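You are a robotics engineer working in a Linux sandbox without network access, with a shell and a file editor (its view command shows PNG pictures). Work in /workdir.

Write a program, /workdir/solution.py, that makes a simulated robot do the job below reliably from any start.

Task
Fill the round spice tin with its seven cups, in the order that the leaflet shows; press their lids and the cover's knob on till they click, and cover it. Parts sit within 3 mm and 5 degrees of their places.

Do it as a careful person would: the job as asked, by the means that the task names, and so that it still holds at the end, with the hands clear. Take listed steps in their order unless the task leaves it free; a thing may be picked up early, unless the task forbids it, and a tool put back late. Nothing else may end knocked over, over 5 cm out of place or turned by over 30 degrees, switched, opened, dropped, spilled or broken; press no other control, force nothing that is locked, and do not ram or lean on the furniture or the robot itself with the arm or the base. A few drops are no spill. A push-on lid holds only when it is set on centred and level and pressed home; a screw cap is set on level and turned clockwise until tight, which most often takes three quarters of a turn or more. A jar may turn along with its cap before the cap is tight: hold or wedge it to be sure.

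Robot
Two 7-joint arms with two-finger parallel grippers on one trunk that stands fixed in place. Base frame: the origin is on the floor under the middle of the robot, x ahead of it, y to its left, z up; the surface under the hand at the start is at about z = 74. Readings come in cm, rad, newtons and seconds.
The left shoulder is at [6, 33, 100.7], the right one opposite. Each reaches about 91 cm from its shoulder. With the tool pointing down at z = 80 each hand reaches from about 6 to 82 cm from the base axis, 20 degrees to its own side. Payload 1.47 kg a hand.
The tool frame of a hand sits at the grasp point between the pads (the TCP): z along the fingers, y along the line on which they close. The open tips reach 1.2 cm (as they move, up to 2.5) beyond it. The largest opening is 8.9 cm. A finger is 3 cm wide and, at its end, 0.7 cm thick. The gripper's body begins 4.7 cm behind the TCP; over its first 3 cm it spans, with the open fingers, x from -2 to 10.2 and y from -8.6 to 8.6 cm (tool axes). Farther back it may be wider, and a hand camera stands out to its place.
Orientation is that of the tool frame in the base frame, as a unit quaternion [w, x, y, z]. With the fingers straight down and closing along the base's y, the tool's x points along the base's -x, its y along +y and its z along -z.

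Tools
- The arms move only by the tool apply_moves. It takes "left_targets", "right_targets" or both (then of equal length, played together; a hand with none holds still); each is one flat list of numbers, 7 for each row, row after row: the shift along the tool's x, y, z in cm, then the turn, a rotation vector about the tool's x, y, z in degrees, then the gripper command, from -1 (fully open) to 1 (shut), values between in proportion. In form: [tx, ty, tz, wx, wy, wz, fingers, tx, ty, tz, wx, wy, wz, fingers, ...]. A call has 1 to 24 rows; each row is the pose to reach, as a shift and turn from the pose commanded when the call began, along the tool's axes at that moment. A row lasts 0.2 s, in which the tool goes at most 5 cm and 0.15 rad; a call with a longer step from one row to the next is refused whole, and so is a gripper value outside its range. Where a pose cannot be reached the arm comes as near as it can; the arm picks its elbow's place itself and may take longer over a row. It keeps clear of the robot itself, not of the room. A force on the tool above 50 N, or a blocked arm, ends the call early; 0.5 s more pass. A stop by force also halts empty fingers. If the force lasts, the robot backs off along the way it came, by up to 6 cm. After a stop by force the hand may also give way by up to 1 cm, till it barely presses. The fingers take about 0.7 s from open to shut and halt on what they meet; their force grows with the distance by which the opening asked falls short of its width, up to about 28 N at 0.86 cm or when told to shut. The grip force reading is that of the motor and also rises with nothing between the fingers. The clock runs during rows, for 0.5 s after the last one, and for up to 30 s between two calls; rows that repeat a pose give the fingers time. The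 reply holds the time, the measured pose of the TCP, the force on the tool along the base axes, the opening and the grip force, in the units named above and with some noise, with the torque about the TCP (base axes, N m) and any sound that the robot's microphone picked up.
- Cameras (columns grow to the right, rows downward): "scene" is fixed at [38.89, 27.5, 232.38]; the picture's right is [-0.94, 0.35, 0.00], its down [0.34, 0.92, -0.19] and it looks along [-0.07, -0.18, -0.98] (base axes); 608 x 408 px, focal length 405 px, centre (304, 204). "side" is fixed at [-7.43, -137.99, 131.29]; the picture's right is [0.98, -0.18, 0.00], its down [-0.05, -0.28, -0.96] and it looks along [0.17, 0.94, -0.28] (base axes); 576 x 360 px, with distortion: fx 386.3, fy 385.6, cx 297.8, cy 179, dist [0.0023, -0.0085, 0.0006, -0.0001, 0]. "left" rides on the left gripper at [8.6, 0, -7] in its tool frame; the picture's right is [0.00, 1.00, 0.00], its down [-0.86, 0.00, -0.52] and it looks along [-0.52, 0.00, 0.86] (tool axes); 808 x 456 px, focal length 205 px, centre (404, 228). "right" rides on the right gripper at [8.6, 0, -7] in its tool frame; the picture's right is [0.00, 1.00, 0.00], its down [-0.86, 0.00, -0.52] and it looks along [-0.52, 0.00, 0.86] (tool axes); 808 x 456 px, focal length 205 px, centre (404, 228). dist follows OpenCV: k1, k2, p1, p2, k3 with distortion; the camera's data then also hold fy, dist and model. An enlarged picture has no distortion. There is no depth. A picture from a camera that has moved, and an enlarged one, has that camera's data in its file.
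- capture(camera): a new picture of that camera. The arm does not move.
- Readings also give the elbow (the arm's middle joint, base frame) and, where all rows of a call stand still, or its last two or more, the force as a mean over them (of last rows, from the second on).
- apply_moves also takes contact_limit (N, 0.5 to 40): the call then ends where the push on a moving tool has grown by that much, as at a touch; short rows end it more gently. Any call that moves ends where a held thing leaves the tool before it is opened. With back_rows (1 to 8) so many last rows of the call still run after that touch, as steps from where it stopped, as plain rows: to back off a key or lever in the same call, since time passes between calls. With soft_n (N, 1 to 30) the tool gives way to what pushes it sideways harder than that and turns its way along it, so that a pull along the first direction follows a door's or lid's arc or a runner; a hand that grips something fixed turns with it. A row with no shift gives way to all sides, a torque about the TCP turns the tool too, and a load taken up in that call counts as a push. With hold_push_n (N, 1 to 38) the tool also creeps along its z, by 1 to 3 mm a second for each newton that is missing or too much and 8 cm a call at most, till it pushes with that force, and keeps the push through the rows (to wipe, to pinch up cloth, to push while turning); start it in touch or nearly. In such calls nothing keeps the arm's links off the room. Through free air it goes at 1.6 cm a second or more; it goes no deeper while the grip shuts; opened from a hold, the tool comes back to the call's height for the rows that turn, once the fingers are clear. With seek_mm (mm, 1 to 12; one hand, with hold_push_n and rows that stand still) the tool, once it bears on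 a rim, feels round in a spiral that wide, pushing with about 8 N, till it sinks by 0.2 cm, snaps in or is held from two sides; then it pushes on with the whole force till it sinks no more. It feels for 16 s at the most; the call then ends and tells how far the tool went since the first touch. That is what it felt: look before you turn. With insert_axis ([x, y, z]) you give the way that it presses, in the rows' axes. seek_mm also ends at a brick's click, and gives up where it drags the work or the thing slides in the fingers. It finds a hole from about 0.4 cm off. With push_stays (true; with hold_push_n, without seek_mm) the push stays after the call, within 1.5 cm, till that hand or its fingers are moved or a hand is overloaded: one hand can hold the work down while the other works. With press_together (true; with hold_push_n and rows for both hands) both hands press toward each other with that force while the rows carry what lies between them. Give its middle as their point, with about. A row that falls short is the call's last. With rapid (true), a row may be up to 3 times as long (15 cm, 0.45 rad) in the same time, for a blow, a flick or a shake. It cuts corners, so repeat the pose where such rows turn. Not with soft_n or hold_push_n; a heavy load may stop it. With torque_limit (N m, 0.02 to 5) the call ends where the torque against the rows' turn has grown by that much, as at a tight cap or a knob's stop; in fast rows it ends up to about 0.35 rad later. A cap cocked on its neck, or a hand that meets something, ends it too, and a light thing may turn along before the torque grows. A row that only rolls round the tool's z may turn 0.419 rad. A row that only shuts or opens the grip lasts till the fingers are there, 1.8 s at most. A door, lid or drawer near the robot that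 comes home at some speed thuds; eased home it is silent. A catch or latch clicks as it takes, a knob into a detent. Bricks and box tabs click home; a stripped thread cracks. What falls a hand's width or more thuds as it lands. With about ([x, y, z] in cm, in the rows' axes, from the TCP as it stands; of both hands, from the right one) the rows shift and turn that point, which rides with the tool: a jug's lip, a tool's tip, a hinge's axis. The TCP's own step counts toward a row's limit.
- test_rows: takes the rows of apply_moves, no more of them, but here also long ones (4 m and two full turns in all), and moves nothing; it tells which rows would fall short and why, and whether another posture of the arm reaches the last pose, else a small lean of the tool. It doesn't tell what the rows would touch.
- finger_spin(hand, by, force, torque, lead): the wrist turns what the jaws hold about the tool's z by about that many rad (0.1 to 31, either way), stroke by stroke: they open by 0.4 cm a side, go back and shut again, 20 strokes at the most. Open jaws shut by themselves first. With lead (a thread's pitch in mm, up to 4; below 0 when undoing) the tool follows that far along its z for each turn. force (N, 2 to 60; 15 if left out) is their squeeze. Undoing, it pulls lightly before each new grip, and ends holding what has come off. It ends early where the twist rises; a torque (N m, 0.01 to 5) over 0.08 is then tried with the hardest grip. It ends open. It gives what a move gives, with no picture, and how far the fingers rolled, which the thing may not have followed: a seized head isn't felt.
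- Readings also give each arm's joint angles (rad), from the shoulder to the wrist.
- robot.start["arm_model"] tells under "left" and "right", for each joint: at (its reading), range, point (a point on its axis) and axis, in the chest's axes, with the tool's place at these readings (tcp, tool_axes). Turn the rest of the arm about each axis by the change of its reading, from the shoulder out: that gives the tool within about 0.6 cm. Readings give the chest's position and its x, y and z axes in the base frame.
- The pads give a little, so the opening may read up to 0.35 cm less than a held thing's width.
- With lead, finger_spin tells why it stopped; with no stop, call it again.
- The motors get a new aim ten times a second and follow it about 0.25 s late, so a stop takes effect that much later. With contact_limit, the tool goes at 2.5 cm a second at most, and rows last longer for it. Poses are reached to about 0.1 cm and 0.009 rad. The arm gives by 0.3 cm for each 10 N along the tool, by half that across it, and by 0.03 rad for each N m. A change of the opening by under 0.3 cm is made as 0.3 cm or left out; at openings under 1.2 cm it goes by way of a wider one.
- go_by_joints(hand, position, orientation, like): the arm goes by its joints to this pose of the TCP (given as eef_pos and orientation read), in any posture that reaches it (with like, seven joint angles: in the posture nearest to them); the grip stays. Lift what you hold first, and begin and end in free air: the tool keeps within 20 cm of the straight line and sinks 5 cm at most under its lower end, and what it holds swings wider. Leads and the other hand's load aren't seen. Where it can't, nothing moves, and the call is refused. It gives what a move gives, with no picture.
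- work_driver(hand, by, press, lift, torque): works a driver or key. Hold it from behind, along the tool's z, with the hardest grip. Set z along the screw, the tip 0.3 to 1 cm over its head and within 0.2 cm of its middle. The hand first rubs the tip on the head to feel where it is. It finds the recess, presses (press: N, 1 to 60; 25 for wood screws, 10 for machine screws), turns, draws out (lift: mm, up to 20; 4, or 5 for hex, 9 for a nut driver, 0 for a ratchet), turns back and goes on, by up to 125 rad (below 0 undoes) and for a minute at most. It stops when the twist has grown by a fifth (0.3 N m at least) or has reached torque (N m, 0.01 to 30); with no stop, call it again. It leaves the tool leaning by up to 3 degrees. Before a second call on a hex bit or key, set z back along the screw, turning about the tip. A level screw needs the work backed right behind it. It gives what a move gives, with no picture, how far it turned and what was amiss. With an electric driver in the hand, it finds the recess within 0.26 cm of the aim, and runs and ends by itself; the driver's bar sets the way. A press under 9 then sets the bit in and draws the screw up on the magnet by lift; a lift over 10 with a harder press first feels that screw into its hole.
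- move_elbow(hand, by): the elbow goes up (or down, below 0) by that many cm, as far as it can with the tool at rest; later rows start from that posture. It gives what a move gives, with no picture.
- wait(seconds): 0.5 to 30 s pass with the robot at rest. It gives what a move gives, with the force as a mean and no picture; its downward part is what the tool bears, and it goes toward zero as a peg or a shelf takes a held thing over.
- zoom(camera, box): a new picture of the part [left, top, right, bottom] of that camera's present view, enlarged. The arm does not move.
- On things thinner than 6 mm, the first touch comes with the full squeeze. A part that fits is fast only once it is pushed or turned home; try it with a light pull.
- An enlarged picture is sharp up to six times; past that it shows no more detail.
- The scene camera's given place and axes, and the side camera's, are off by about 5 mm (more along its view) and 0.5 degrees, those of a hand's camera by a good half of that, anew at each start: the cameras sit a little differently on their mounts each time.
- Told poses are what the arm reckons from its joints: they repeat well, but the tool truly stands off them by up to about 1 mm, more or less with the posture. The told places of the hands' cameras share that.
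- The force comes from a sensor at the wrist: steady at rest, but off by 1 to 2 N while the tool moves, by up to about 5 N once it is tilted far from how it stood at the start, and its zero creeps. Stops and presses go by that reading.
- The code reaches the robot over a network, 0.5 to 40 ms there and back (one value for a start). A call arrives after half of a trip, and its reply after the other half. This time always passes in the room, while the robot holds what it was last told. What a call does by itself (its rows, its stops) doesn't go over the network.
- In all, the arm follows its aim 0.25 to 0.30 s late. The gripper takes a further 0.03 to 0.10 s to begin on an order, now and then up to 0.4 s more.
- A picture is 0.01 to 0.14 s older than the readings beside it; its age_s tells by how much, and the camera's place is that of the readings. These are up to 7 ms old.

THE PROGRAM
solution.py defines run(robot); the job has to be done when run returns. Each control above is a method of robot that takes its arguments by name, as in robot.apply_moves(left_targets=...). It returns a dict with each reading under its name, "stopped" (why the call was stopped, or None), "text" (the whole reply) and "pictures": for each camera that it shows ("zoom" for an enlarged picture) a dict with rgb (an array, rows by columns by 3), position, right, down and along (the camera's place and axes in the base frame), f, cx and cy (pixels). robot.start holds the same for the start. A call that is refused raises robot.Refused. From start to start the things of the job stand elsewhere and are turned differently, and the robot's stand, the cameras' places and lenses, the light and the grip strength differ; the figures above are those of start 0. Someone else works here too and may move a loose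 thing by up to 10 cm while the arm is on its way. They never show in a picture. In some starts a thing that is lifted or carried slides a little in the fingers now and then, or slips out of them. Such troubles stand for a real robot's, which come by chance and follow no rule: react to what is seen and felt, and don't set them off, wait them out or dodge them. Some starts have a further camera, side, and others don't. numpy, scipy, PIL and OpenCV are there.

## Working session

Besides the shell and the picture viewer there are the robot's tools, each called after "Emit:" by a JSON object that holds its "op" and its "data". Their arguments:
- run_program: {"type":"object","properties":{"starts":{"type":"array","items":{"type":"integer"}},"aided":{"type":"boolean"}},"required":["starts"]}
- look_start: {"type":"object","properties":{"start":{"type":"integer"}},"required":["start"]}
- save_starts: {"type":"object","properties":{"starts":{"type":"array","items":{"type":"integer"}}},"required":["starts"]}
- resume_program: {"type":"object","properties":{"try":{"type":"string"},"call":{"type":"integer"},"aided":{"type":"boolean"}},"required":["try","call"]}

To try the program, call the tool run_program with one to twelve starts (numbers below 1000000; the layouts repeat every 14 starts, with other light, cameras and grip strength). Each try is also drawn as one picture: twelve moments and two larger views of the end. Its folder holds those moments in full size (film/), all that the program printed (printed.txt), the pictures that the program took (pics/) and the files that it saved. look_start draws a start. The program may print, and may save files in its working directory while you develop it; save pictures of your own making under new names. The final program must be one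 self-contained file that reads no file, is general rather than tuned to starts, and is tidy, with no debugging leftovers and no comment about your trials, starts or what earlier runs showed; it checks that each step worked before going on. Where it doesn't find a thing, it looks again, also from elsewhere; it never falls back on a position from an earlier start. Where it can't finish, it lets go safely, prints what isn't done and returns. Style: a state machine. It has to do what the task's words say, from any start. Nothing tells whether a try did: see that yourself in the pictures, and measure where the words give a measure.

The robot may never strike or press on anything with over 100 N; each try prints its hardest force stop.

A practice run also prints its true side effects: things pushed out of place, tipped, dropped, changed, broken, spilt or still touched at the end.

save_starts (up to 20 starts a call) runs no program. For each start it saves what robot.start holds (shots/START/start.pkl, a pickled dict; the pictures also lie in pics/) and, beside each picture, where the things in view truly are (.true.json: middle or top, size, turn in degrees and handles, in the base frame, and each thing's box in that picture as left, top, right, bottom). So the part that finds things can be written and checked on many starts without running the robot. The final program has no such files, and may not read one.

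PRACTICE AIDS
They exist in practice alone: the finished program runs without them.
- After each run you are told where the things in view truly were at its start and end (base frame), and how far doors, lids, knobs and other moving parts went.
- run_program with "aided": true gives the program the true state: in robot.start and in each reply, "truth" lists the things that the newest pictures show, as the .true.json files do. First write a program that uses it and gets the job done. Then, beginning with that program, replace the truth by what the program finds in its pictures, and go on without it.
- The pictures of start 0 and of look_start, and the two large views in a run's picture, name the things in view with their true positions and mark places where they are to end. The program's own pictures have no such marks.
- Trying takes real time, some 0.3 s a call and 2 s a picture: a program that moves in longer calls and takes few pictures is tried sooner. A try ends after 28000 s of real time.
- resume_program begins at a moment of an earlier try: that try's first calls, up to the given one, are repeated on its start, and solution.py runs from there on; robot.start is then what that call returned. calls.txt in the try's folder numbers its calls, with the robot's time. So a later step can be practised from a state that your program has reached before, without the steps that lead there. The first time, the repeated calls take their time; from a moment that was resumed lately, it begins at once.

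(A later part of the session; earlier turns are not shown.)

View /workdir/tmp/a.png

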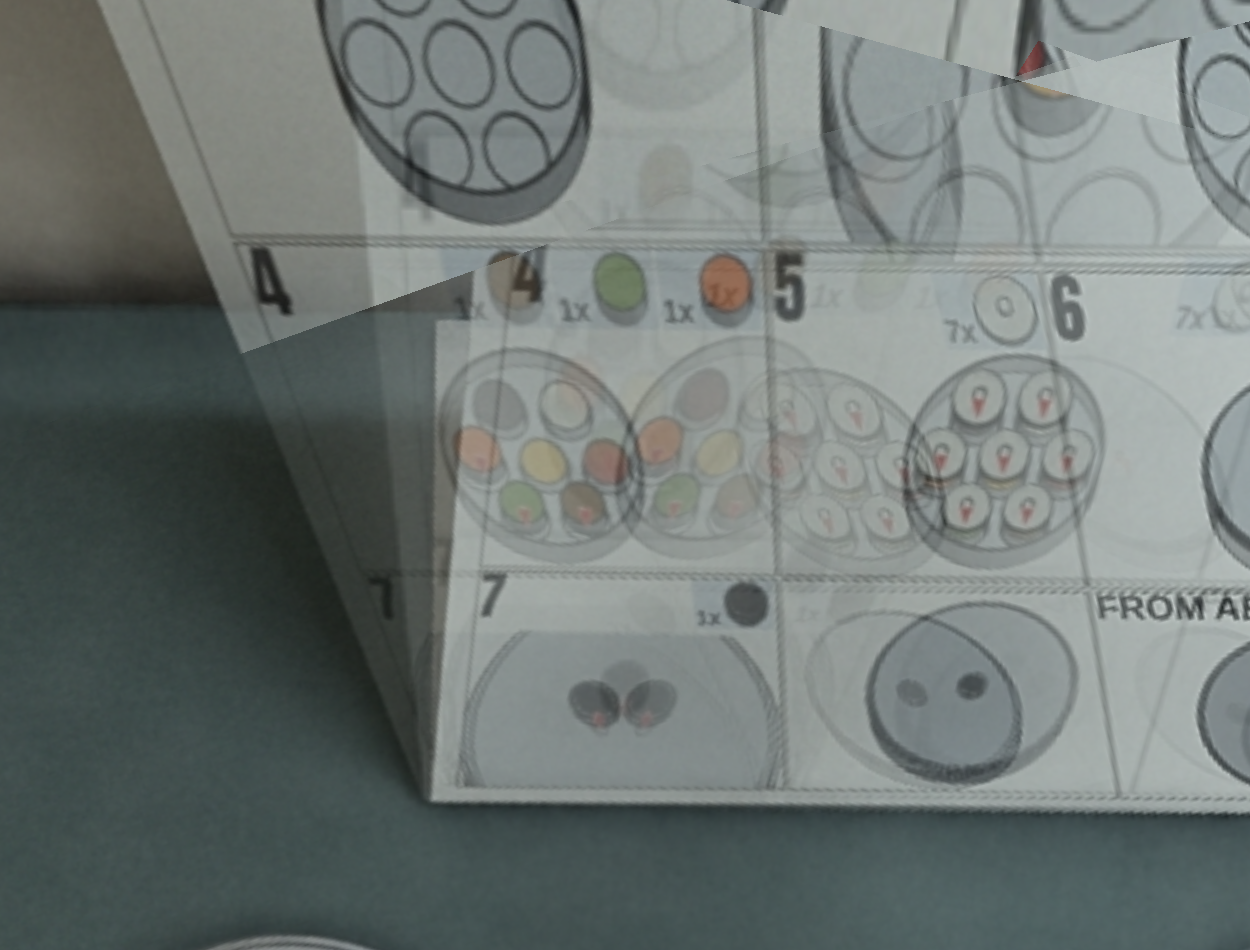

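```bash
cd /workdir; wc -l src/*.py tmp/tail.py; cat src/p1_head.py src/p2_chain.py src/p3_arm.py
```

```text
  132 src/p1_head.py
   94 src/p2_chain.py
   85 src/p3_arm.py
  199 src/p4_view.py
  198 src/p5_scene.py
  168 src/p6_plan.py
  284 src/p7_job.py
   66 tmp/tail.py
 1226 total
"""Fill the spice tin as its leaflet shows, press the lids and the knob home, and cover the tin.

Lengths are in cm, forces in N, and angles in degrees unless they are joint angles.
"""
from collections import Counter, namedtuple
from dataclasses import dataclass

import cv2
import numpy as np
from scipy.ndimage import gaussian_filter1d
from scipy.optimize import least_squares, linear_sum_assignment
from scipy.spatial.transform import Rotation

TABLE = 74.0
WORK_AREA = np.array([[22.0, -60.0], [102.0, 78.0]])
MOUNT_SPREAD = np.array([0.3, 0.3, 0.3, 0.006, 0.006, 0.006])
UP = np.array([0.0, 0.0, 1.0])
FULLY_OPEN = 8.88

# The tint of each spice: brightness, red over green and blue over green, as logarithms against the table's.
SPICES = {
    "turmeric": (0.1, 0.43, -1.44),
    "mustard": (-0.6, 0.19, 0.08),
    "urad": (0.7, 0.14, -0.07),
    "chilli": (-0.25, 1.27, -0.12),
    "cumin": (-0.1, 0.38, -0.37),
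    "cardamom": (0.05, -0.12, -0.56),
    "masoor": (0.15, 0.77, -0.54),
}
TINTS = {"table": (-0.1, 0.0, 0.0), "white": (0.8, 0.11, 0.02), "black": (-0.4, 0.1, 0.06), **SPICES}

# The circle by which each kind of thing is found: its radius, its height over the thing's foot,
# and whether the picture grows brighter (1), darker (-1) or either (0) on crossing it outward.
Ring = namedtuple("Ring", "radius height contrast")
RINGS = {
    "cup": Ring(2.27, 3.92, 0),
    "lid": Ring(1.9, 0.95, 1),
    "knob": Ring(1.4, 2.6, 0),
    "cover": Ring(9.92, 1.13, -1),
    "tin": Ring(9.65, 6.55, -1),
}
# The circles that make up each kind's outline from close by.
OUTLINES = {
    "cup": [Ring(2.2, 4.0, 0)],
    "lid": [Ring(2.01, 1.02, 1), Ring(2.51, 1.02, -1)],
    "knob": [Ring(1.4, 2.35, 1), Ring(1.12, 2.7, 0), Ring(1.4, 1.3, 1), Ring(1.03, 0, 1)],
    "cover": [RINGS["cover"]],
    "tin": [RINGS["tin"]],
}
WELL = Ring(2.5, 2.1, 0)
WELL_PITCH = 6.18

# The leaflet: turmeric goes in the middle, then the others go round it clockwise from the back left.
# Each has the bearing of its well from the middle of the tin.
LEAFLET = {"turmeric": None, "mustard": 30, "urad": -30, "chilli": -90, "cumin": -150, "cardamom": 150, "masoor": 90}

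# Each kind as upright cylinders (radius, top).
BODIES = {
    "cup": [(2.3, 4.0)],
    "lid": [(2.55, 0.95), (0.65, 2.0)],
    "knob": [(1.4, 2.7)],
    "cover": [(10.1, 1.35), (0.4, 2.3)],
    "tin": [(9.65, 2.1)],
}

# How each kind is held: its width there, the room added for the open fingers, the height that no corner of a
# finger may pass, and the lowest and highest that the finger tips may be at its axis. Heights are over its foot.
Hold = namedtuple("Hold", "width room floor low high")
HOLDS = {
    "cup": Hold(4.6, 1.1, 1.5, 2.5, 2.6),
    "lid": Hold(1.3, 1.4, 1.05, 1.05, 1.3),
    "knob": Hold(2.8, 1.4, 0.4, 0.9, 1.3),
    "cover": Hold(2.8, 1.4, 1.75, 2.0, 2.6),
    "top": Hold(0.0, 0.0, 0.0, 0.0, 0.1),
}

# How each kind goes on what takes it: the heights of its foot, over the other's, where it begins to enter
# and where it comes to rest, the play between them, and how much farther it goes as it clicks.
Fit = namedtuple("Fit", "entry rest play click")
FITS = {
    "cup": Fit(2.1, 0.4, 0.2, 0.0),
    "lid": Fit(4.0, 3.45, 0.1, 0.15),
    "knob": Fit(2.35, 1.4, 0.1, 0.1),
    "cover": Fit(6.55, 5.6, 0.15, 0.0),
}
CARRY_HEIGHT = TABLE + 9.5
RELEASE_ROOM = 0.6
HARDEST_PRESS = 40.0

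# The parts of a hand camera's picture that are used: clear of the fingers, all before the gripper's body,
# and round what the fingers hold.
FAR_BOX, WIDE_BOX, CLOSE_BOX = [167, 0, 641, 268], [107, 0, 701, 335], [244, 140, 564, 320]


class Trouble(Exception):
    """A step did not go as it should."""


def unit(angle):
    """Level unit vectors (x, y) for directions in degrees."""
    angle = np.radians(angle)
    return np.stack([np.cos(angle), np.sin(angle)], -1)


def bearing(vector):
    return np.degrees(np.arctan2(vector[..., 1], vector[..., 0]))


def wrap(angle, period=360.0):
    return (angle + period / 2) % period - period / 2


def length(vector):
    return np.linalg.norm(vector, axis=-1)


def at_height(xy, z):
    xy = np.asarray(xy, float)[..., :2]
    return np.concatenate([xy, np.broadcast_to(z, xy.shape[:-1])[..., None]], -1)


def attitude(yaw, lean):
    """Tool axes: the camera stands out toward yaw, and the fingers lean that way from straight down."""
    yaw, lean = np.broadcast_arrays(np.radians(yaw), np.radians(lean))
    cy, sy, cl, sl = np.cos(yaw), np.sin(yaw), np.cos(lean), np.sin(lean)
    rows = [[cy * cl, sy, cy * sl], [sy * cl, -cy, sy * sl], [sl, 0 * sl, -cl]]
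    return np.moveaxis(np.array(rows), (0, 1), (-2, -1))



def yaw_and_lean(rot):
    return bearing(rot[:2, 1]) + 90, bearing(np.array([-rot[2, 2], rot[2, 0]]))

# ---------------------------------------------------------------------------------------------
# The arms

class Chain:
    """The kinematics of one arm. Its postures keep the elbow turned in, away from what is beside the robot."""

    def __init__(self, start, side):
        model = start["arm_model"][side]
        origin, chest = np.array(start["chest position"]), np.array(start["chest axes"])
        self.side = 1 if side == "left" else -1
        self.rest = np.array(model["at"])
        self.limits = np.array(model["range"]) + [0.12, -0.12]
        self.points = origin + np.array(model["point"]) @ chest
        self.axes = np.array(model["axis"]) @ chest
        self.axes /= length(self.axes)[:, None]
        self.tcp = origin + np.array(model["tcp"]) @ chest
        self.tool = (np.array(model["tool_axes"]) @ chest).T
        self.shoulder = self.points[1]

    def heading(self, point):
        return bearing(np.asarray(point)[..., :2] - self.shoulder[:2])

    def reach(self, point):
        return length(np.asarray(point)[..., :2] - self.shoulder[:2])

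    def forward(self, joints):
        """For rows of joint angles: the TCP, the tool's axes, and each joint's point and axis."""
        count = len(joints)
        rot, shift = np.tile(np.eye(3), (count, 1, 1)), np.zeros((count, 3))
        points, axes = np.zeros((2, count, 7, 3))
        for i in range(7):
            points[:, i], axes[:, i] = rot @ self.points[i] + shift, rot @ self.axes[i]
            turn = Rotation.from_rotvec(axes[:, i] * (joints[:, [i]] - self.rest[i])).as_matrix()
            rot = turn @ rot
            shift = np.einsum("nij,nj->ni", turn, shift - points[:, i]) + points[:, i]
        return rot @ self.tcp + shift, rot @ self.tool, points, axes

    def solve(self, poses):
        """For rows of poses (x, y, z, yaw, lean): the joint angles, and whether they reach the pose with ease."""
        poses = np.atleast_2d(poses)
        pos, rot = poses[:, :3], attitude(poses[:, 3], poses[:, 4])
        heading = self.heading(pos)
        joints = np.tile([-1.5, -0.55, 1.6, 1.6, 0.5, 1.0, 0.0], (len(poses), 1))
        joints[:, 0] -= self.side * np.radians(heading)
        joints[:, 6] += self.side * np.radians(wrap(poses[:, 3] - heading))
        jac = np.zeros((len(poses), 14, 7))
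        for _ in range(24):
            tcp, tool, points, axes = self.forward(joints)
            miss = np.c_[(pos - tcp) / 50, Rotation.from_matrix(rot @ tool.transpose(0, 2, 1)).as_rotvec()]
            jac[:, :6] = np.concatenate([np.cross(axes, tcp[:, None] - points) / 50, axes], 2).transpose(0, 2, 1)
            swivel = 0.02 * (0.45 * self.side - axes[:, 3, 2])
            jac[:, 6, :3] = 0.02 * np.cross(axes[:, :3], axes[:, [3]])[..., 2]
            excess = np.clip(joints, *(self.limits + [0.15, -0.15]).T) - joints
            weight = 0.03 * (excess != 0) + [0, 0, 0, 0, 0.004, 0, 0]
            excess[:, 4] = -joints[:, 4]
            jac[:, 7:] = weight[:, None] * np.eye(7)
            gradient = np.einsum("nij,ni->nj", jac, np.c_[miss, swivel, weight * excess])
            step = np.linalg.solve(jac.transpose(0, 2, 1) @ jac + 1e-4 * np.eye(7), gradient[..., None])[..., 0]
            joints += step / np.maximum(1, length(step) / 0.4)[:, None]
            flipped = joints[:, 5] < 0
            joints[flipped, 4:] = joints[flipped, 4:] * [1, -1, 1] + [np.pi, 0, np.pi]
            joints[:, 4], joints[:, 6] = wrap(joints[:, 4], 2 * np.pi), wrap(joints[:, 6], 2 * np.pi)
        within = ((joints > self.limits[:, 0]) & (joints < self.limits[:, 1])).all(1)
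        return joints, within & (length(miss) < 0.004) & (joints[:, 3] > 0.55) & (joints[:, 5] > 0.15)

    def sweep(self, poses):
        """Close-set poses through the given ones, swinging round the shoulder; the wrist rolls within its range."""
        poses = np.array(poses, float)
        heading = self.heading(poses)
        polar = np.c_[heading, self.reach(poses), poses[:, 2], wrap(poses[:, 3] - heading), poses[:, 4]]
        legs = [polar[:1]]
        for a, b in zip(polar, polar[1:]):
            count = int(length((b - a) / [2.5, 2.5, 2.5, 10, 5])) + 1
            legs.append(np.linspace(a, b, count + 1)[1:])
        heading, reach, z, roll, lean = np.vstack(legs).T
        return np.c_[self.shoulder[:2] + reach[:, None] * unit(heading), z, heading + roll, lean]

    def stages(self, poses, joints):
        """The poses to stop at so that moves by the joints keep the tool on the path and level."""
        rot = attitude(poses[:, 3], poses[:, 4])
        stops = [0]
        while stops[-1] < len(poses) - 1:
            first = stops[-1]
            for last in range(len(poses) - 1, first, -1):
                tcp, tool, _, _ = self.forward(np.linspace(joints[first], joints[last], 9))
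                fine = np.linspace(first, last, 60)
                path = np.column_stack([np.interp(fine, np.arange(len(poses)), v) for v in np.c_[poses[:, :3], rot[:, 2]].T])
                stray = np.maximum(length(tcp[:, None] - path[:, :3]) / 1.5, length(tool[:, None, 2] - path[:, 3:]) / 0.06)
                if stray.min(1).max() < 1:
                    break
            stops.append(last)
        return stops[1:]


class Arm(Chain):
    """One arm with its gripper and camera. A pose is (x, y, z, yaw, lean)."""

    def __init__(self, robot, side):
        super().__init__(robot.start, side)
        self.robot, self.name = robot, side
        self.mount_error, self.table_tint, self.clicked = np.zeros(6), None, False
        self.rest_pose = np.array([28, 33 * self.side, 106, 0, 0])
        self.read(robot.start)
        self.opening = self.width
        self.aim, self.aim_rot = self.pos, self.rot
        self.yaw, self.lean = yaw_and_lean(self.rot)

    @property
    def pose(self):
        return np.r_[self.aim, self.yaw, self.lean]

    @property
    def resting(self):
        return length(self.pose - self.rest_pose) < 1

    def read(self, reply):
        w, x, y, z = reply[self.name + "_orientation"]
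        self.pos, self.rot = np.array(reply[self.name + "_eef_pos"]), Rotation.from_quat([x, y, z, w]).as_matrix()
        self.force = np.array(reply[self.name + "_ft_force"])
        self.width = reply[self.name + "_grip_width"]
        self.joints = np.array(reply[self.name + "_joint angles"])
        self.clicked |= any(sound in str(reply.get("heard")) for sound in ("snap", "click"))

    def settle(self, reply):
        """Take in a reply. After a stop the robot's aim is the pose that it got to."""
        self.read(reply)
        if reply["stopped"] or "out of reach" in reply["text"]:
            self.aim, self.aim_rot = self.pos, self.rot
            return False
        return True

    def go(self, pose):
        """Go to a pose by the joints."""
        pos, (yaw, lean) = np.array(pose[:3], float), pose[3:]
        x, y, z, w = Rotation.from_matrix(attitude(yaw, lean)).as_quat()
        try:
            reply = self.robot.go_by_joints(hand=self.name, position=pos.tolist(), orientation=[w, x, y, z],
                                            like=self.solve(pose)[0][0].tolist())
        except self.robot.Refused as refusal:
            raise Trouble(f"the {self.name} arm cannot go there: {refusal}")
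        self.aim, self.aim_rot, self.yaw, self.lean = pos, attitude(yaw, lean), yaw, lean
        if not self.settle(reply):
            self.yaw, self.lean = yaw_and_lean(self.rot)
            raise Trouble(f"the {self.name} arm was {reply['stopped']}")

    def follow(self, poses):
        """Travel through free air along close-set poses."""
        joints, _ = self.solve(poses)
        joints[0] = self.joints
        for stop in self.stages(poses, joints):
            self.go(poses[stop])

    def move(self, pos=None, opening=None, step=2.0, rest=0, **options):
        """Move in a straight line with the attitude kept. Returns whether the move ran to its end."""
        pos = self.aim if pos is None else np.array(pos, float)
        self.opening = self.opening if opening is None else opening
        fingers = np.clip(1 - 2 * self.opening / FULLY_OPEN, -1, 1)
        for goal in np.linspace(self.aim, pos, int(length(pos - self.aim) / step / 23) + 2)[1:]:
            rot = attitude(self.yaw, self.lean)
            turn = Rotation.from_matrix(self.aim_rot.T @ rot).as_rotvec(degrees=True)
            count = int(min(24 - rest, max(length(goal - self.aim) / step, length(turn) / 6) + 1))
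            shares = np.minimum(1, np.arange(1, count + rest + 1) / count)
            rows = np.c_[np.outer(shares, np.r_[(goal - self.aim) @ self.aim_rot, turn]), np.full(len(shares), fingers)]
            reply = self.robot.apply_moves(**{self.name + "_targets": rows.ravel().tolist()}, **options)
            self.aim, self.aim_rot = goal, rot
            if not self.settle(reply):
                return False
        return True

    def lower(self, z, step):
        """Go straight down to a height, or until the tool touches something twice at one height."""
        while True:
            before = self.pos[2]
            if self.move(at_height(self.aim, z), step=step, contact_limit=3) or self.pos[2] > before - 0.1:
                return

    def look(self, box):
        return View(self.robot.zoom(camera=self.name, box=box)["pictures"]["zoom"], self)
```

```bash
cd /workdir; cat src/p7_job.py
```

```text
# ---------------------------------------------------------------------------------------------
# The job

# The poses from which the left hand looks over the table; the right hand's mirror them. The second tour is
# for when the first has missed something.
TOURS = (
    [(50, 18, 112, -140, 0), (52, 27, 110, -80, 0), (42, 25, 108, 0, 10), (60, 26, 108, 20, 20), (62, 10, 108, -15, 28),
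     (46, 6, 96, 0, 0), (54, 10, 96, -150, 0)],
    [(40, 8, 112, -60, 0), (40, 22, 110, 60, 10), (56, 20, 108, 50, 20), (64, 22, 104, -20, 30), (66, 0, 104, -50, 28)],
)
PATIENCE = 10


class Job:
    """A state machine: each state does one step, checks it, and returns the state to follow.

    survey > choose > look > approach > grasp > carry > aim > set_down > release > check > choose ... > finish
             choose > press > check

    A step that goes wrong leads to recover, which puts down what is held and starts from a new survey.
    """

    def __init__(self, robot):
        self.arms = [Arm(robot, "left"), Arm(robot, "right")]
        self.planner = Planner(self.arms)
        kinds = [("cup", spice) for spice in LEAFLET] + [(kind, kind) for kind in ["lid"] * 7 + ["knob", "cover", "tin"]]
        self.things = [Thing(kind, name, np.zeros(3)) for kind, name in kinds]
        self.scene = self.arm = self.thing = self.base = self.plan = None
        self.grip = None    # from the TCP to the foot of the held thing, in the tool's frame

    def run(self):
        state, troubles = self.begin, 0
        while state:
            try:
                state = state()
            except Trouble as trouble:
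                print(f"In {state.__name__}: {trouble}.")
                troubles += 1
                state = None if state == self.give_up else self.recover if troubles < PATIENCE else self.give_up
        left = [thing.name for thing in self.things[:-1] if not thing.base or FITS[thing.kind].click and not thing.fast]
        print("Not done: " + ", ".join(left) + "." if left else "The tin is filled and covered.")

    # Helpers

    def travel(self, arm, goal):
        """Take an arm through free air to a pose, with the other arm out of the way."""
        other = self.planner.other(arm)
        if not other.resting and goal is not arm.rest_pose:
            self.travel(other, other.rest_pose)
        held = self.thing if self.grip is not None and arm is self.arm else None
        poses = self.planner.route(arm, arm.pose, goal, arm.width, held, self.grip)
        if poses is None:
            raise Trouble(f"no clear way for the {arm.name} arm")
        arm.follow(poses)

    def park(self):
        for arm in self.arms:
            if not arm.resting:
                self.travel(arm, arm.rest_pose)

    def rise(self):
        """Go straight up until the finger tips, and what they hold, are at the height for carrying."""
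        arm = self.arm
        lowest = self.held_foot() if self.grip is not None else arm.pos + finger_tip(arm.width) * arm.rot[:, 2] - 1.3 * UP
        if lowest[2] < CARRY_HEIGHT - 0.3 and not arm.move(arm.aim + (CARRY_HEIGHT - lowest[2]) * UP):
            raise Trouble("the hand was stopped on its way up")

    def let_go(self):
        if self.arm.opening == 0:
            self.arm.move(opening=self.arm.width + RELEASE_ROOM)
        self.grip = None
        self.rise()

    def held_foot(self):
        return self.arm.pos + self.arm.rot @ self.grip

    def check_grip(self):
        if abs(self.arm.width - HOLDS[self.thing.kind].width + 0.06) > 0.35:
            raise Trouble(f"the fingers do not hold the {self.thing.name}")

    def goal(self):
        return self.scene.seat(self.thing, self.base) if self.plan.spot is None else self.plan.spot

    # States

    def begin(self):
        """Turn the hands so that their cameras face outward."""
        for self.arm in self.arms:
            self.arm.go([38, 22 * self.arm.side, 108, 0, 0])
        return self.survey

    def survey(self):
        """Look over the table with both hands, and find whatever has not been put in place yet."""
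        loose = [thing for thing in self.things if not thing.base]
        names, views = [thing.name for thing in loose], []
        for tour in TOURS:
            for arm in self.arms:
                self.arm = arm
                for pose in tour:
                    self.travel(arm, np.array(pose) * [1, arm.side, 1, arm.side, 1])
                    if arm.opening < FULLY_OPEN - 0.5:
                        arm.move(opening=FULLY_OPEN)
                    views.append(arm.look(FAR_BOX))
                if arm.table_tint is None:
                    arm.table_tint = table_tint([view for view in views if view.arm is arm])
            sightings = [sighting for view in views for sighting in view.sightings(RINGS)]
            for tolerance in (1.6, 0.5) if self.scene is None else ():
                calibrate(self.arms, [g for g in choose(sightings, names, tolerance, 1.0) if g[0].kind in ("cup", "lid")])
            groups = choose(sightings, names, 0.7, 1.0)
            if len(groups) == len(names):
                break
        else:
            missing = Counter(names) - Counter(members[0].name for members in groups)
            raise Trouble("cannot find the " + ", ".join(missing))
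        for members in groups:
            thing = next(thing for thing in loose if thing.name == members[0].name)
            loose.remove(thing)
            thing.foot = at_height(middle(members), TABLE)
        self.scene = self.planner.scene = Scene(self.things, views)
        if not any(self.scene.measure_tin(view) for view in sorted(views, key=lambda view: view.slant(self.scene.tin.foot))):
            raise Trouble("cannot make out the tin's wells")
        return self.choose

    def choose(self):
        """Pick the next part: the cups in the leaflet's order, then each lid, the knob, and the cover."""
        scene = self.scene
        cups, knob = [scene.named(spice) for spice in LEAFLET], scene.named("knob")
        for self.thing in self.things:
            if self.thing.base and FITS[self.thing.kind].click and not self.thing.fast:
                return self.press
        lids = [thing for thing in self.things if thing.kind == "lid" and not thing.base]
        steps = [(cup, scene.tin) for cup in cups] + list(zip(lids, (cup for cup in cups if not scene.carried_by(cup))))
        for self.thing, self.base in steps + [(knob, scene.cover), (scene.cover, scene.tin)]:
            if not self.thing.base:
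                self.plan = self.planner.transfer(self.thing, scene.seat(self.thing, self.base))
                self.arm = self.plan.arm
                return self.look
        return self.finish

    def look(self):
        """Measure the part from close by. The cover will hide the tin, so the tin is measured beforehand."""
        thing, arm = self.thing, self.arm
        if thing is self.scene.cover:
            self.travel(arm, lookout(self.plan.place, self.goal()))
            self.scene.measure(self.base, arm.look(WIDE_BOX))
        self.travel(arm, lookout(self.plan.pick, thing.foot))
        return self.choose if self.scene.measure(thing, arm.look(WIDE_BOX)) > 0.8 else self.approach

    def approach(self):
        """Bring the open fingers down round the part, looking just above it and again when there."""
        thing, arm, hold = self.thing, self.arm, HOLDS[self.thing.kind]
        pick = grasp_poses(hold, thing.foot, arm.yaw, arm.lean)[0]
        arm.move(raised(pick, thing.foot)[:3], opening=hold.width + hold.room, rest=3)
        for z, step in ((pick[2] + 3, 0.3), (pick[2], 0.15)):
            arm.lower(z, step)
            if arm.pos[2] > z + 0.3:
                raise Trouble(f"something is in the way of the fingers at the {thing.name}")
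            if self.scene.measure(thing, arm.look(WIDE_BOX if thing is self.scene.cover else CLOSE_BOX)) > 0.6:
                raise Trouble(f"the {thing.name} has moved")
            arm.move(at_height(grasp_poses(hold, thing.foot, arm.yaw, arm.lean)[0], z), step=0.2, contact_limit=4)
        return self.grasp

    def grasp(self):
        thing, arm = self.thing, self.arm
        arm.move(opening=0)
        self.check_grip()
        self.grip = (thing.foot - arm.pos) @ arm.rot * [1, 0, 1]
        self.rise()
        return self.carry

    def carry(self):
        self.travel(self.arm, lookout(self.plan.place, self.goal()))
        self.check_grip()
        return self.aim

    def aim(self):
        """Measure what takes the part, and how the part now lies in the fingers."""
        thing, arm = self.thing, self.arm
        view = arm.look(WIDE_BOX)
        if self.plan.spot is None and thing is not self.scene.cover and self.scene.measure(self.base, view) > 0.8:
            raise Trouble(f"the {self.base.name} has moved")
        if thing is not self.scene.cover:
            view = arm.look(CLOSE_BOX)
        rings = OUTLINES[thing.kind]
        foot = view.search(self.held_foot() - np.outer(np.arange(-0.2, 1.6, 0.05), UP), rings)
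        foot, _, share = view.fit(foot, rings, (0.22, 0.15), (0.07, 0.07, 0.5, 0.025), thing.swell)
        if share < 0.2:
            raise Trouble(f"cannot make out the {thing.name} in the fingers")
        self.grip = (foot - arm.pos) @ arm.rot * [1, 0, 1]
        return self.set_down

    def set_down(self):
        """Lower the part to its place. If it rests on a rim, feel for the place round about."""
        arm, fit, goal = self.arm, FITS[self.thing.kind], self.goal()
        depth = fit.entry - fit.rest if self.plan.spot is None else 0.8
        seated = goal - attitude(arm.yaw, arm.lean) @ self.grip
        hover, highest = seated[2] + depth + 0.4, -np.inf
        arm.move(at_height(seated, arm.aim[2]))
        arm.lower(hover + 0.1, 0.3)
        for offset in feeling_pattern(1.3 * fit.play):
            if arm.pos[2] > hover + 0.5:
                break
            arm.move(at_height(seated[:2] + offset, hover), step=0.2, contact_limit=4)
            arm.lower(seated[2] - 0.5, 0.1)
            self.check_grip()
            if arm.pos[2] < max(seated[2] + 0.4 * depth, highest - 0.6 * depth):
                return self.release
            highest = max(highest, arm.pos[2])
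            arm.move(at_height(arm.aim, hover))
        raise Trouble(f"the {self.thing.name} does not go into its place")

    def release(self):
        thing, arm = self.thing, self.arm
        thing.foot = at_height(self.held_foot(), self.goal()[2])
        thing.base = self.base if self.plan.spot is None else None
        self.let_go()
        arm.move(lookout(self.plan.place, thing.foot)[:3])
        return self.check

    def check(self):
        thing = self.thing
        self.scene.measure(thing, self.arm.look(WIDE_BOX))
        if thing.base and length(thing.xy - self.scene.seat(thing, thing.base)[:2]) > 0.45:
            raise Trouble(f"the {thing.name} is not in its place")
        return self.choose

    def press(self):
        """Push on the part's top with shut fingers, harder and harder, until it clicks."""
        thing = self.thing
        self.arm, pose = self.planner.press_stance(thing)
        arm = self.arm
        self.travel(arm, lookout(pose, thing.top))
        self.scene.measure(thing, arm.look(WIDE_BOX))
        pose = grasp_poses(HOLDS["top"], thing.top, arm.yaw, arm.lean)[0]
        arm.move(raised(pose, thing.top)[:3], opening=0, rest=5)
        arm.lower(pose[2] + 0.8, 0.3)
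        arm.move(rest=3)
        idle, arm.clicked = arm.force, False
        arm.lower(pose[2] - 0.6, 0.12)
        touch, push = arm.pos, np.zeros(3)
        if abs(touch[2] - pose[2]) > 0.45:
            raise Trouble(f"the top of the {thing.name} is not at its height")
        while not arm.clicked and push[2] < HARDEST_PRESS and arm.pos[2] > touch[2] - 0.8:
            if not arm.move(arm.aim + np.r_[0.025 * push[:2], -0.3], step=0.15, rest=2):
                break
            push = arm.force - idle
        arm.move(touch + 0.2 * UP, step=0.3)
        self.rise()
        if not arm.clicked:
            raise Trouble(f"the {thing.name} did not click")
        thing.fast, thing.foot = True, thing.foot - FITS[thing.kind].click * UP
        arm.move(lookout(pose, thing.top)[:3], opening=4)
        return self.check

    def finish(self):
        self.park()

    def recover(self):
        """Put back what is still held, and draw the hand up."""
        arm = self.arm
        if self.grip is not None and arm.width > HOLDS[self.thing.kind].width / 2:
            self.rise()
            self.travel(arm, raised(self.plan.pick, self.thing.foot))
            arm.lower(self.plan.pick[2] - 0.8, 0.2)
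            if arm.pos[2] > self.plan.pick[2] + 1.5:
                raise Trouble(f"the {self.thing.name} cannot be put back")
        self.let_go()
        return self.survey

    def give_up(self):
        if self.grip is not None:
            self.arm.lower(self.arm.pos[2] - self.held_foot()[2] + TABLE - 0.5, 0.2)
        self.let_go()
        self.park()


def feeling_pattern(step):
    """Offsets from the middle outward, in rings."""
    return np.vstack([[0, 0], step * unit(np.arange(6) * 60), 2 * step * unit(np.arange(12) * 30)])


def run(robot):
    Job(robot).run()
```

```bash
cd /workdir; cat src/p4_view.py src/p5_scene.py
```

```text
# ---------------------------------------------------------------------------------------------
# Pictures

SPOKES = 72


def circle(centre, radius, count):
    """Points on level circles round a centre (x, y, z); the last two axes are (angle, xyz)."""
    spokes = at_height(unit(np.arange(count) * 360 / count), 0.0)
    return np.asarray(centre)[..., None, :] + np.asarray(radius)[..., None, None] * spokes


def level_grid(low, high, cell, z):
    x, y = np.meshgrid(np.arange(low[0], high[0], cell), np.arange(low[1], high[1], cell), indexing="ij")
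    return at_height(np.stack([x, y], -1), z)


def likeness(tints, name):
    """How like the named tint these are: 0 to 1."""
    tint = np.array(TINTS[name])
    spread = np.r_[0.5, [0.055 + 0.12 * length(tint[1:])] * 2]
    return np.exp(-0.5 * (((tints - tint) / spread) ** 2).sum(-1) ** 2 / 2)


class Sighting(namedtuple("Sighting", "kind name pixel score view")):
    """A thing on the table as one picture shows it."""

    @property
    def xy(self):
        return self.view.cast(self.pixel, TABLE + RINGS[self.kind].height)[:2]


class View:
    """A hand camera's picture. Its place takes in what is known of the error of the camera's mount."""

    def __init__(self, picture, arm):
        self.arm = arm
        self.told_place = np.array(picture["position"])
        self.told_axes = Rotation.from_matrix(np.array([picture["right"], picture["down"], picture["along"]]).T).as_matrix()
        self.focal, self.centre = picture["f"], np.array([picture["cx"], picture["cy"]]) - 0.5
        self.colour = np.log(cv2.GaussianBlur(np.float32(picture["rgb"]), (0, 0), 0.7) + 8)
        self.size = np.array(self.colour.shape[1::-1])
        red, green, blue = cv2.split(self.colour)
        chroma = cv2.GaussianBlur(cv2.merge([red - green, blue - green]), (0, 0), 1.3)
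        self.tints = np.dstack([self.colour.mean(2), chroma])
        self.fingers = np.zeros(self.size[::-1], np.uint8)
        for side in (1, -1):
            corners = self.project(arm.pos + finger_points(arm.width) * [1, side, 1] @ arm.rot.T)
            cv2.fillConvexPoly(self.fingers, cv2.convexHull(np.int32(corners)), 255)

    def frame(self):
        error = self.arm.mount_error
        return self.told_place + self.told_axes @ error[:3], self.told_axes @ cv2.Rodrigues(error[3:])[0]

    def project(self, points):
        place, axes = self.frame()
        local = (points - place) @ axes
        return self.centre + self.focal * local[..., :2] / np.maximum(local[..., 2:], 0.01)

    def cast(self, pixels, z):
        """Where the rays of these pixels meet the level z."""
        place, axes = self.frame()
        rays = at_height((pixels - self.centre) / self.focal, 1.0) @ axes.T
        return place + rays * ((z - place[2]) / np.minimum(rays[..., 2], -0.01))[..., None]

    def shows(self, points, margin=3):
        pixels = self.project(points)
        return ((pixels > margin) & (pixels < self.size - margin)).all(-1)

    def slant(self, point):
        """How far from straight down the camera looks at a point, as a slope."""
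        return length((point - self.told_place)[:2]) / (self.told_place - point)[2]

    def sample(self, points, image):
        """The image's values at a two-dimensional array of points."""
        pixels = np.clip(self.project(points), -10, 2000).astype(np.float32)
        return cv2.remap(image, pixels, None, cv2.INTER_LINEAR, borderMode=cv2.BORDER_REPLICATE)

    def tint(self, centre, radii):
        """The tints, against the table's, on circles round a point: (radius, angle, tint)."""
        return self.sample(circle(centre, np.array(radii), 36), self.tints) - self.arm.table_tint

    def round_spots(self, ring, low, high):
        """The points between two corners round which the picture's edges run in a circle like this ring."""
        cell = 0.15 if ring.radius < 5 else 0.3
        z = TABLE + ring.height
        corners = self.cast(self.size * [[0, 0], [0, 1], [1, 0], [1, 1]], z)[:, :2]
        low = np.maximum(low, corners.min(0)) - ring.radius
        high = np.minimum(high, corners.max(0)) + ring.radius
        if (high - low).min() < 2 * ring.radius:
            return []
        grid = level_grid(low, high, cell, z)
        colour = self.sample(grid, self.colour)
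        dx, dy = (cv2.Sobel(colour, cv2.CV_32F, *order, scale=1 / 8) for order in ((0, 1), (1, 0)))
        xx, yy, xy = (cv2.GaussianBlur(t.mean(2), (0, 0), 0.8) for t in (dx * dx, dy * dy, dx * dy))
        weight = np.float32(self.shows(grid)) / (xx + yy + 0.035 ** 2)
        span = np.arange(-int(ring.radius / cell) - 3, int(ring.radius / cell) + 4)
        spokes = span[:, None] + 1j * span
        band = np.exp(-0.5 * ((abs(spokes) - ring.radius / cell) / 0.8) ** 2)
        kernel = band / band.sum() * np.exp(2j * np.angle(spokes))
        roundness = (cv2.filter2D((xx - yy) * weight, -1, np.float32(kernel.real))
                     + cv2.filter2D(2 * xy * weight, -1, np.float32(kernel.imag)))
        return grid[(roundness > 0.35) & (roundness == cv2.dilate(roundness, np.ones((9, 9))))]

    def clear(self, points):
        """Whether each of an array of points is in the picture and not behind a finger."""
        return self.shows(points) & (self.sample(points, self.fingers) == 0)

    def bared(self, foot, ring, rings):
        """For each spoke of one of a thing's rings, whether no higher ring hides it."""
        pixels = self.project(circle(foot + ring.height * UP, ring.radius, SPOKES))
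        return np.all([(length((self.cast(pixels, foot[2] + height) - foot)[:, :2]) > radius) | (height <= ring.height)
                       for radius, height, _ in rings], 0)

    def edge(self, foot, ring, band, rings):
        """The pixels of the strongest edge within a band round one of a thing's rings, spoke by spoke."""
        centre = foot + ring.height * UP
        step = length(centre - self.told_place) / self.focal / 3
        points = circle(centre, ring.radius + np.arange(-band, band, step), SPOKES)
        slope = gaussian_filter1d(self.sample(points, self.colour), 2.5, axis=0, order=1, mode="nearest")
        strength = ring.contrast * slope.mean(2) if ring.contrast else length(slope) / 1.7
        best = strength.argmax(0), np.arange(SPOKES)
        good = (best[0] > 1) & (best[0] < len(points) - 2) & (strength[best] > 0.008)
        return self.project(points[best][good & self.clear(points).all(0) & self.bared(foot, ring, rings)])

    def outline(self, feet, rings, reach=0.2):
        """For each of some places close together, how much of a thing's rings would lie on edges that run along them."""
        feet, score = np.atleast_2d(feet), 0.0
        for ring in rings:
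            points = circle(feet[:, None] + ring.height * UP, ring.radius + np.array([-reach, 0, reach]), SPOKES)
            inner, on, outer = self.sample(points.reshape(-1, SPOKES, 3), self.colour).reshape(points.shape).swapaxes(0, 1)
            if ring.contrast:
                across = np.maximum(0, 1.7 * ring.contrast * (outer - inner).mean(-1))
            else:
                across = np.maximum(length(outer - on), length(on - inner))
            along = length(on - np.roll(on, 2, 1))
            seen = self.clear(points[:, 1]) & self.bared(feet.mean(0), ring, rings)
            score += (across / (across + along + 0.15) * seen).mean(1)
        return score

    def search(self, feet, rings):
        """Of many places, the one where a thing's outline best suits the picture."""
        feet = feet.reshape(-1, 3)
        return feet[self.outline(feet, rings, 0.1).argmax()]

    def fit(self, foot, rings, bands, spread=(2, 2, 0.001, 0.15), swell=0.0):
        """Refine where a thing is from the edges of its outline. Its swell is by what share it looks too large;
        the spread tells how far x, y, z and swell may be off. Returns foot, swell and the share of the outline found."""
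        eye, start = self.frame()[0], np.r_[foot, swell]
        guess, share = start, 0.0
        for band in bands:
            sized = [ring._replace(radius=ring.radius * (1 + guess[3])) for ring in rings]
            edges = [self.edge(guess[:3], ring, band, sized) for ring in sized]
            if sum(map(len, edges)) < 12:
                return start[:3], swell, 0.0
            slopes = (self.cast(np.vstack(edges), eye[2] - 1) - eye)[:, :2]
            radii, heights, _ = np.repeat(rings, [len(edge) for edge in edges], 0).T

            def gaps(values):
                points = eye[:2] + slopes * (eye[2] - values[2] - heights)[:, None]
                return length(points - values[:2]) - radii * (1 + values[3])

            guess = least_squares(lambda v: np.r_[0.4 * np.arcsinh(gaps(v) * 6 / band), (v - start) / spread], guess, xtol=1e-6).x
            share = (abs(gaps(guess)) < 0.1).sum() / SPOKES
        return guess[:3], guess[3], share

    def appraise(self, kind, centre):
        """What a round spot shows, if it is of this kind, and how much it looks the part: 0 to 1."""
        if kind == "cup":
            inside, outside = self.tint(centre, [0.5, 1.0, 1.4, 1.8]), self.tint(centre, [2.8, 3.0])
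            scores = {name: likeness(inside, name).mean() - likeness(outside, name).mean() for name in SPICES}
            return max(scores.items(), key=lambda item: item[1])
        if kind == "lid":
            window, ring, outside = (likeness(self.tint(centre, r), "white") for r in ([1.5], [2.15], [3.4]))
            return kind, ring.mean() - 0.35 * window.mean() - 0.7 * outside.mean()
        if kind == "knob":
            inside, outside = self.tint(centre, [0.2, 0.6, 1.0]), self.tint(centre, [2.0])
            return kind, likeness(inside, "black").mean() * min(1, 1.6 * likeness(outside, "table").mean())
        inside = self.tint(centre, np.linspace(2, 8, 25))
        steel = ((inside[..., 0] > -0.1) & (abs(inside[..., 1] - 0.07) < 0.15)).mean()
        plain = np.exp(-(np.abs(np.diff(inside[..., 0], axis=0)).mean() / 0.03) ** 2)
        return kind, steel * (plain if kind == "cover" else 1 - plain)

    def sightings(self, kinds, low=WORK_AREA[0], high=WORK_AREA[1]):
        """The things of these kinds that the picture shows on the table."""
        found = []
        for kind in kinds:
            ring = RINGS[kind]
            for spot in self.round_spots(ring, low, high):
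                if self.appraise(kind, spot)[1] > 0.2:
                    foot, swell, share = self.fit(at_height(spot, TABLE), [ring], (0.45, 0.2))
                    centre = foot + ring.height * UP
                    name, score = self.appraise(kind, centre)
                    score *= min(1, 0.4 + share) * np.exp(-(swell * ring.radius / 0.3) ** 2)
                    if score > 0.25:
                        found.append(Sighting(kind, name, self.project(centre), score, self))
        return found


# ---------------------------------------------------------------------------------------------
# What is on the table

def table_tint(views):
    """The tint of the table, which fills most of the work area, in one camera's pictures."""
    grid = level_grid([32, -40], [80, 40], 0.5, TABLE)
    return np.median(np.vstack([view.sample(grid, view.tints)[view.shows(grid)] for view in views]), 0)


def group(sightings, tolerance):
    """Sightings grouped by the thing that they show, as (score, sightings), the surest first."""
    groups = []
    for sighting in sorted(sightings, key=lambda s: -s.score):
        for members in groups:
            if members[0].name == sighting.name and length(middle(members) - sighting.xy) < tolerance:
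                if all(s.view is not sighting.view for s in members):
                    members.append(sighting)
                break
        else:
            groups.append([sighting])
    return sorted(((sum(s.score for s in members[:3]), members) for members in groups), key=lambda g: -g[0])


def middle(sightings):
    return np.average([s.xy for s in sightings], axis=0, weights=[s.score for s in sightings])


def choose(sightings, wanted, tolerance, least):
    """The surest groups of sightings that fit a list of names, with no two things in one place."""
    chosen, wanted = [], list(wanted)
    for score, members in group(sightings, tolerance):
        apart = all(length(middle(members) - middle(other)) > RINGS[members[0].kind].radius + RINGS[other[0].kind].radius
                    for other in chosen)
        if score > least and apart and members[0].name in wanted:
            wanted.remove(members[0].name)
            chosen.append(members)
    return chosen


def calibrate(arms, groups):
    """Find the errors of the cameras' mounts that make the sightings of each thing agree."""

    def misfit(errors):
        for arm, error in zip(arms, errors.reshape(-1, 6)):
            arm.mount_error = error * MOUNT_SPREAD
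        scatter = []
        for members in groups:
            places, weights = np.array([s.xy for s in members]), np.array([s.score for s in members])
            scatter.append((places - np.average(places, 0, weights)) * weights[:, None] / 0.05)
        return np.r_[np.vstack(scatter).ravel(), errors]

    result = least_squares(misfit, np.zeros(6 * len(arms)), loss="soft_l1")
    misfit(result.x)
    return result


@dataclass(eq=False)
class Thing:
    kind: str
    name: str
    foot: np.ndarray        # the middle of its underside
    base: "Thing" = None    # what it has been set on or in
    fast: bool = False      # whether it has clicked there
    yaw: float = 0.0        # how it is turned, if that shows
    swell: float = 0.0      # by what share it last looked too large

    @property
    def xy(self):
        return self.foot[:2]

    @property
    def top(self):
        return self.foot + BODIES[self.kind][-1][1] * UP


class Scene:
    """The things of the job, and a height map of everything else."""

    CELL = 0.4
    LEVELS = np.array([0, 1.5, 3, 4.5, 6, 7.5, 9, 10.5, 12, 14, 17])

    def __init__(self, things, views):
        self.things = things
        self.tin, self.cover = self.named("tin"), self.named("cover")
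        grid = level_grid(*WORK_AREA, self.CELL, TABLE)
        free = np.zeros((len(self.LEVELS), *grid.shape[:2]), bool)
        for view in views:
            mask = self.open_table(view)
            for level, height in enumerate(self.LEVELS):
                points = grid + height * UP
                free[level] |= (view.sample(points, mask) > 200) & view.shows(points)
        bare = cv2.morphologyEx(np.uint8(free[0]), cv2.MORPH_CLOSE, np.ones((3, 3)))
        self.bare = self.CELL * cv2.distanceTransform(bare, cv2.DIST_L2, 5)
        before_table = np.cumsum(self.bare > 2, 0) == 0
        free[0] = (bare > 0) | before_table & (grid[..., 0] < 38) & (abs(grid[..., 1]) < 42)
        self.room = np.array([self.CELL * cv2.distanceTransform(np.uint8(layer), cv2.DIST_L2, 5) - self.CELL
                              for layer in np.logical_or.accumulate(free)])

    def named(self, name):
        return next(thing for thing in self.things if thing.name == name)

    def carried_by(self, base):
        return [thing for thing in self.things if thing.base is base]

    def open_table(self, view):
        """A mask of the picture: where it shows bare table or a thing of the job."""
        tints = cv2.GaussianBlur(view.tints, (0, 0), 1.2) - view.arm.table_tint
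        table = (length(tints[..., 1:]) < 0.06) & (tints[..., 0] < 0.5) & (tints[..., 0] > -1.1)
        mask = cv2.morphologyEx(np.uint8(table) * 255, cv2.MORPH_OPEN, np.ones((5, 5)))
        for thing in self.things:
            radius, top = BODIES[thing.kind][0][0] + 0.8, max(RINGS[thing.kind].height, BODIES[thing.kind][0][1])
            outline = circle(thing.foot + np.outer([0, top], UP), radius, 24).reshape(-1, 3)
            if view.shows(outline, -60).any():
                cv2.fillConvexPoly(mask, cv2.convexHull(np.int32(np.clip(view.project(outline), -5000, 5000))), 255)
        return mask

    def cells(self, points):
        index = np.int32((points[..., :2] - WORK_AREA[0]) / self.CELL + 0.5)
        return tuple(np.moveaxis(np.clip(index, 0, np.array(self.bare.shape) - 1), -1, 0))

    def clearance(self, points, radii, ignore=()):
        """For each set of balls (the last axis but one), the gap to the nearest obstacle."""
        z = points[..., 2] - radii
        level = np.maximum(np.searchsorted(self.LEVELS, z - TABLE - 0.3) - 1, 0)
        gap = self.room[(level, *self.cells(points))] - radii
        for thing in self.things:
            if thing in ignore:
                continue
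            out, over = length(points[..., :2] - thing.xy), points[..., 2] - thing.foot[2]
            faces = [(out - radius, over - top) for radius, top in BODIES[thing.kind]]
            if thing.kind == "tin":
                faces.append((abs(out - RINGS["tin"].radius + 0.1) - 0.1, over - RINGS["tin"].height))
            for beside, above in faces:
                apart = np.hypot(np.maximum(beside, 0), np.maximum(above, 0)) + np.minimum(np.maximum(beside, above), 0)
                gap = np.minimum(gap, apart - radii)
        return gap.min(-1)

    def well(self, spice, xy=None, yaw=None):
        xy, yaw = self.tin.xy if xy is None else xy, self.tin.yaw if yaw is None else yaw
        return xy if LEAFLET[spice] is None else xy + WELL_PITCH * unit(yaw + LEAFLET[spice])

    def seat(self, thing, base):
        """Where a thing's foot is when it is on its base."""
        return np.r_[self.well(thing.name) if thing.kind == "cup" else base.xy, base.foot[2] + FITS[thing.kind].rest]

    def shift(self, thing, xy):
        """Note a thing's new place; what it carries goes with it."""
        thing.foot = at_height(xy, thing.foot[2])
        for part in self.carried_by(thing):
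            self.shift(part, self.seat(part, thing))

    def tin_circles(self):
        """For each spice, the circle that shows on top of its place: (spice, height, ring)."""
        for spice in LEAFLET:
            cup = self.named(spice)
            top = (self.carried_by(cup) or [cup])[0]
            ring = RINGS[top.kind] if cup.base else WELL
            yield spice, (top.foot[2] if cup.base else TABLE) + ring.height, ring

    def measure_tin(self, view):
        """Find the tin's place and turn from its rim and its wells. Returns whether the picture bore them out."""
        rim, _, share = view.fit(self.tin.foot, OUTLINES["tin"], (0.8, 0.3))
        if share < 0.3:
            return False
        circles, yaws = list(self.tin_circles()), self.tin.yaw + np.arange(-30, 30, 1.5)
        match = [sum(view.outline(at_height(self.well(spice, rim[:2], yaw), z - ring.height), [ring]) for spice, z, ring in circles)
                 for yaw in yaws]
        yaw = yaws[np.argmax(match)]
        for band in (0.35, 0.25):
            edges = {spice: (view.cast(view.edge(at_height(self.well(spice, rim[:2], yaw), z - ring.height), ring, band, [ring]), z)[:, :2], ring)
                     for spice, z, ring in circles}
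            result = least_squares(lambda a: np.concatenate([length(points - self.well(spice, rim[:2], a[0])) - ring.radius
                                                             for spice, (points, ring) in edges.items()] + [[0.0]]),
                                   [yaw], loss="cauchy", f_scale=0.1)
            yaw = result.x[0]
        if (abs(result.fun) < 0.15).sum() < 80:
            return False
        self.tin.yaw = yaw
        self.shift(self.tin, rim)
        return True

    def measure(self, thing, view):
        """Measure a thing anew in a picture from close by. Returns how far that is from where it was thought
        to be. A picture that only grazes the thing bears it out, but does not place it."""
        before = thing.xy
        if thing is self.tin:
            found = self.measure_tin(view)
        else:
            rings = OUTLINES[thing.kind]
            foot = view.search(level_grid(before - 0.96, before + 1, 0.08, thing.foot[2]), rings)
            foot, thing.swell, share = view.fit(foot, rings, (0.22, 0.15))
            found = share > 0.25 and abs(thing.swell) * rings[0].radius < 0.25
            if found and view.slant(thing.top) < 2:
                self.shift(thing, foot)
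        if not found:
            raise Trouble(f"the {thing.name} is not to be seen where it was")
        return length(thing.xy - before)
```

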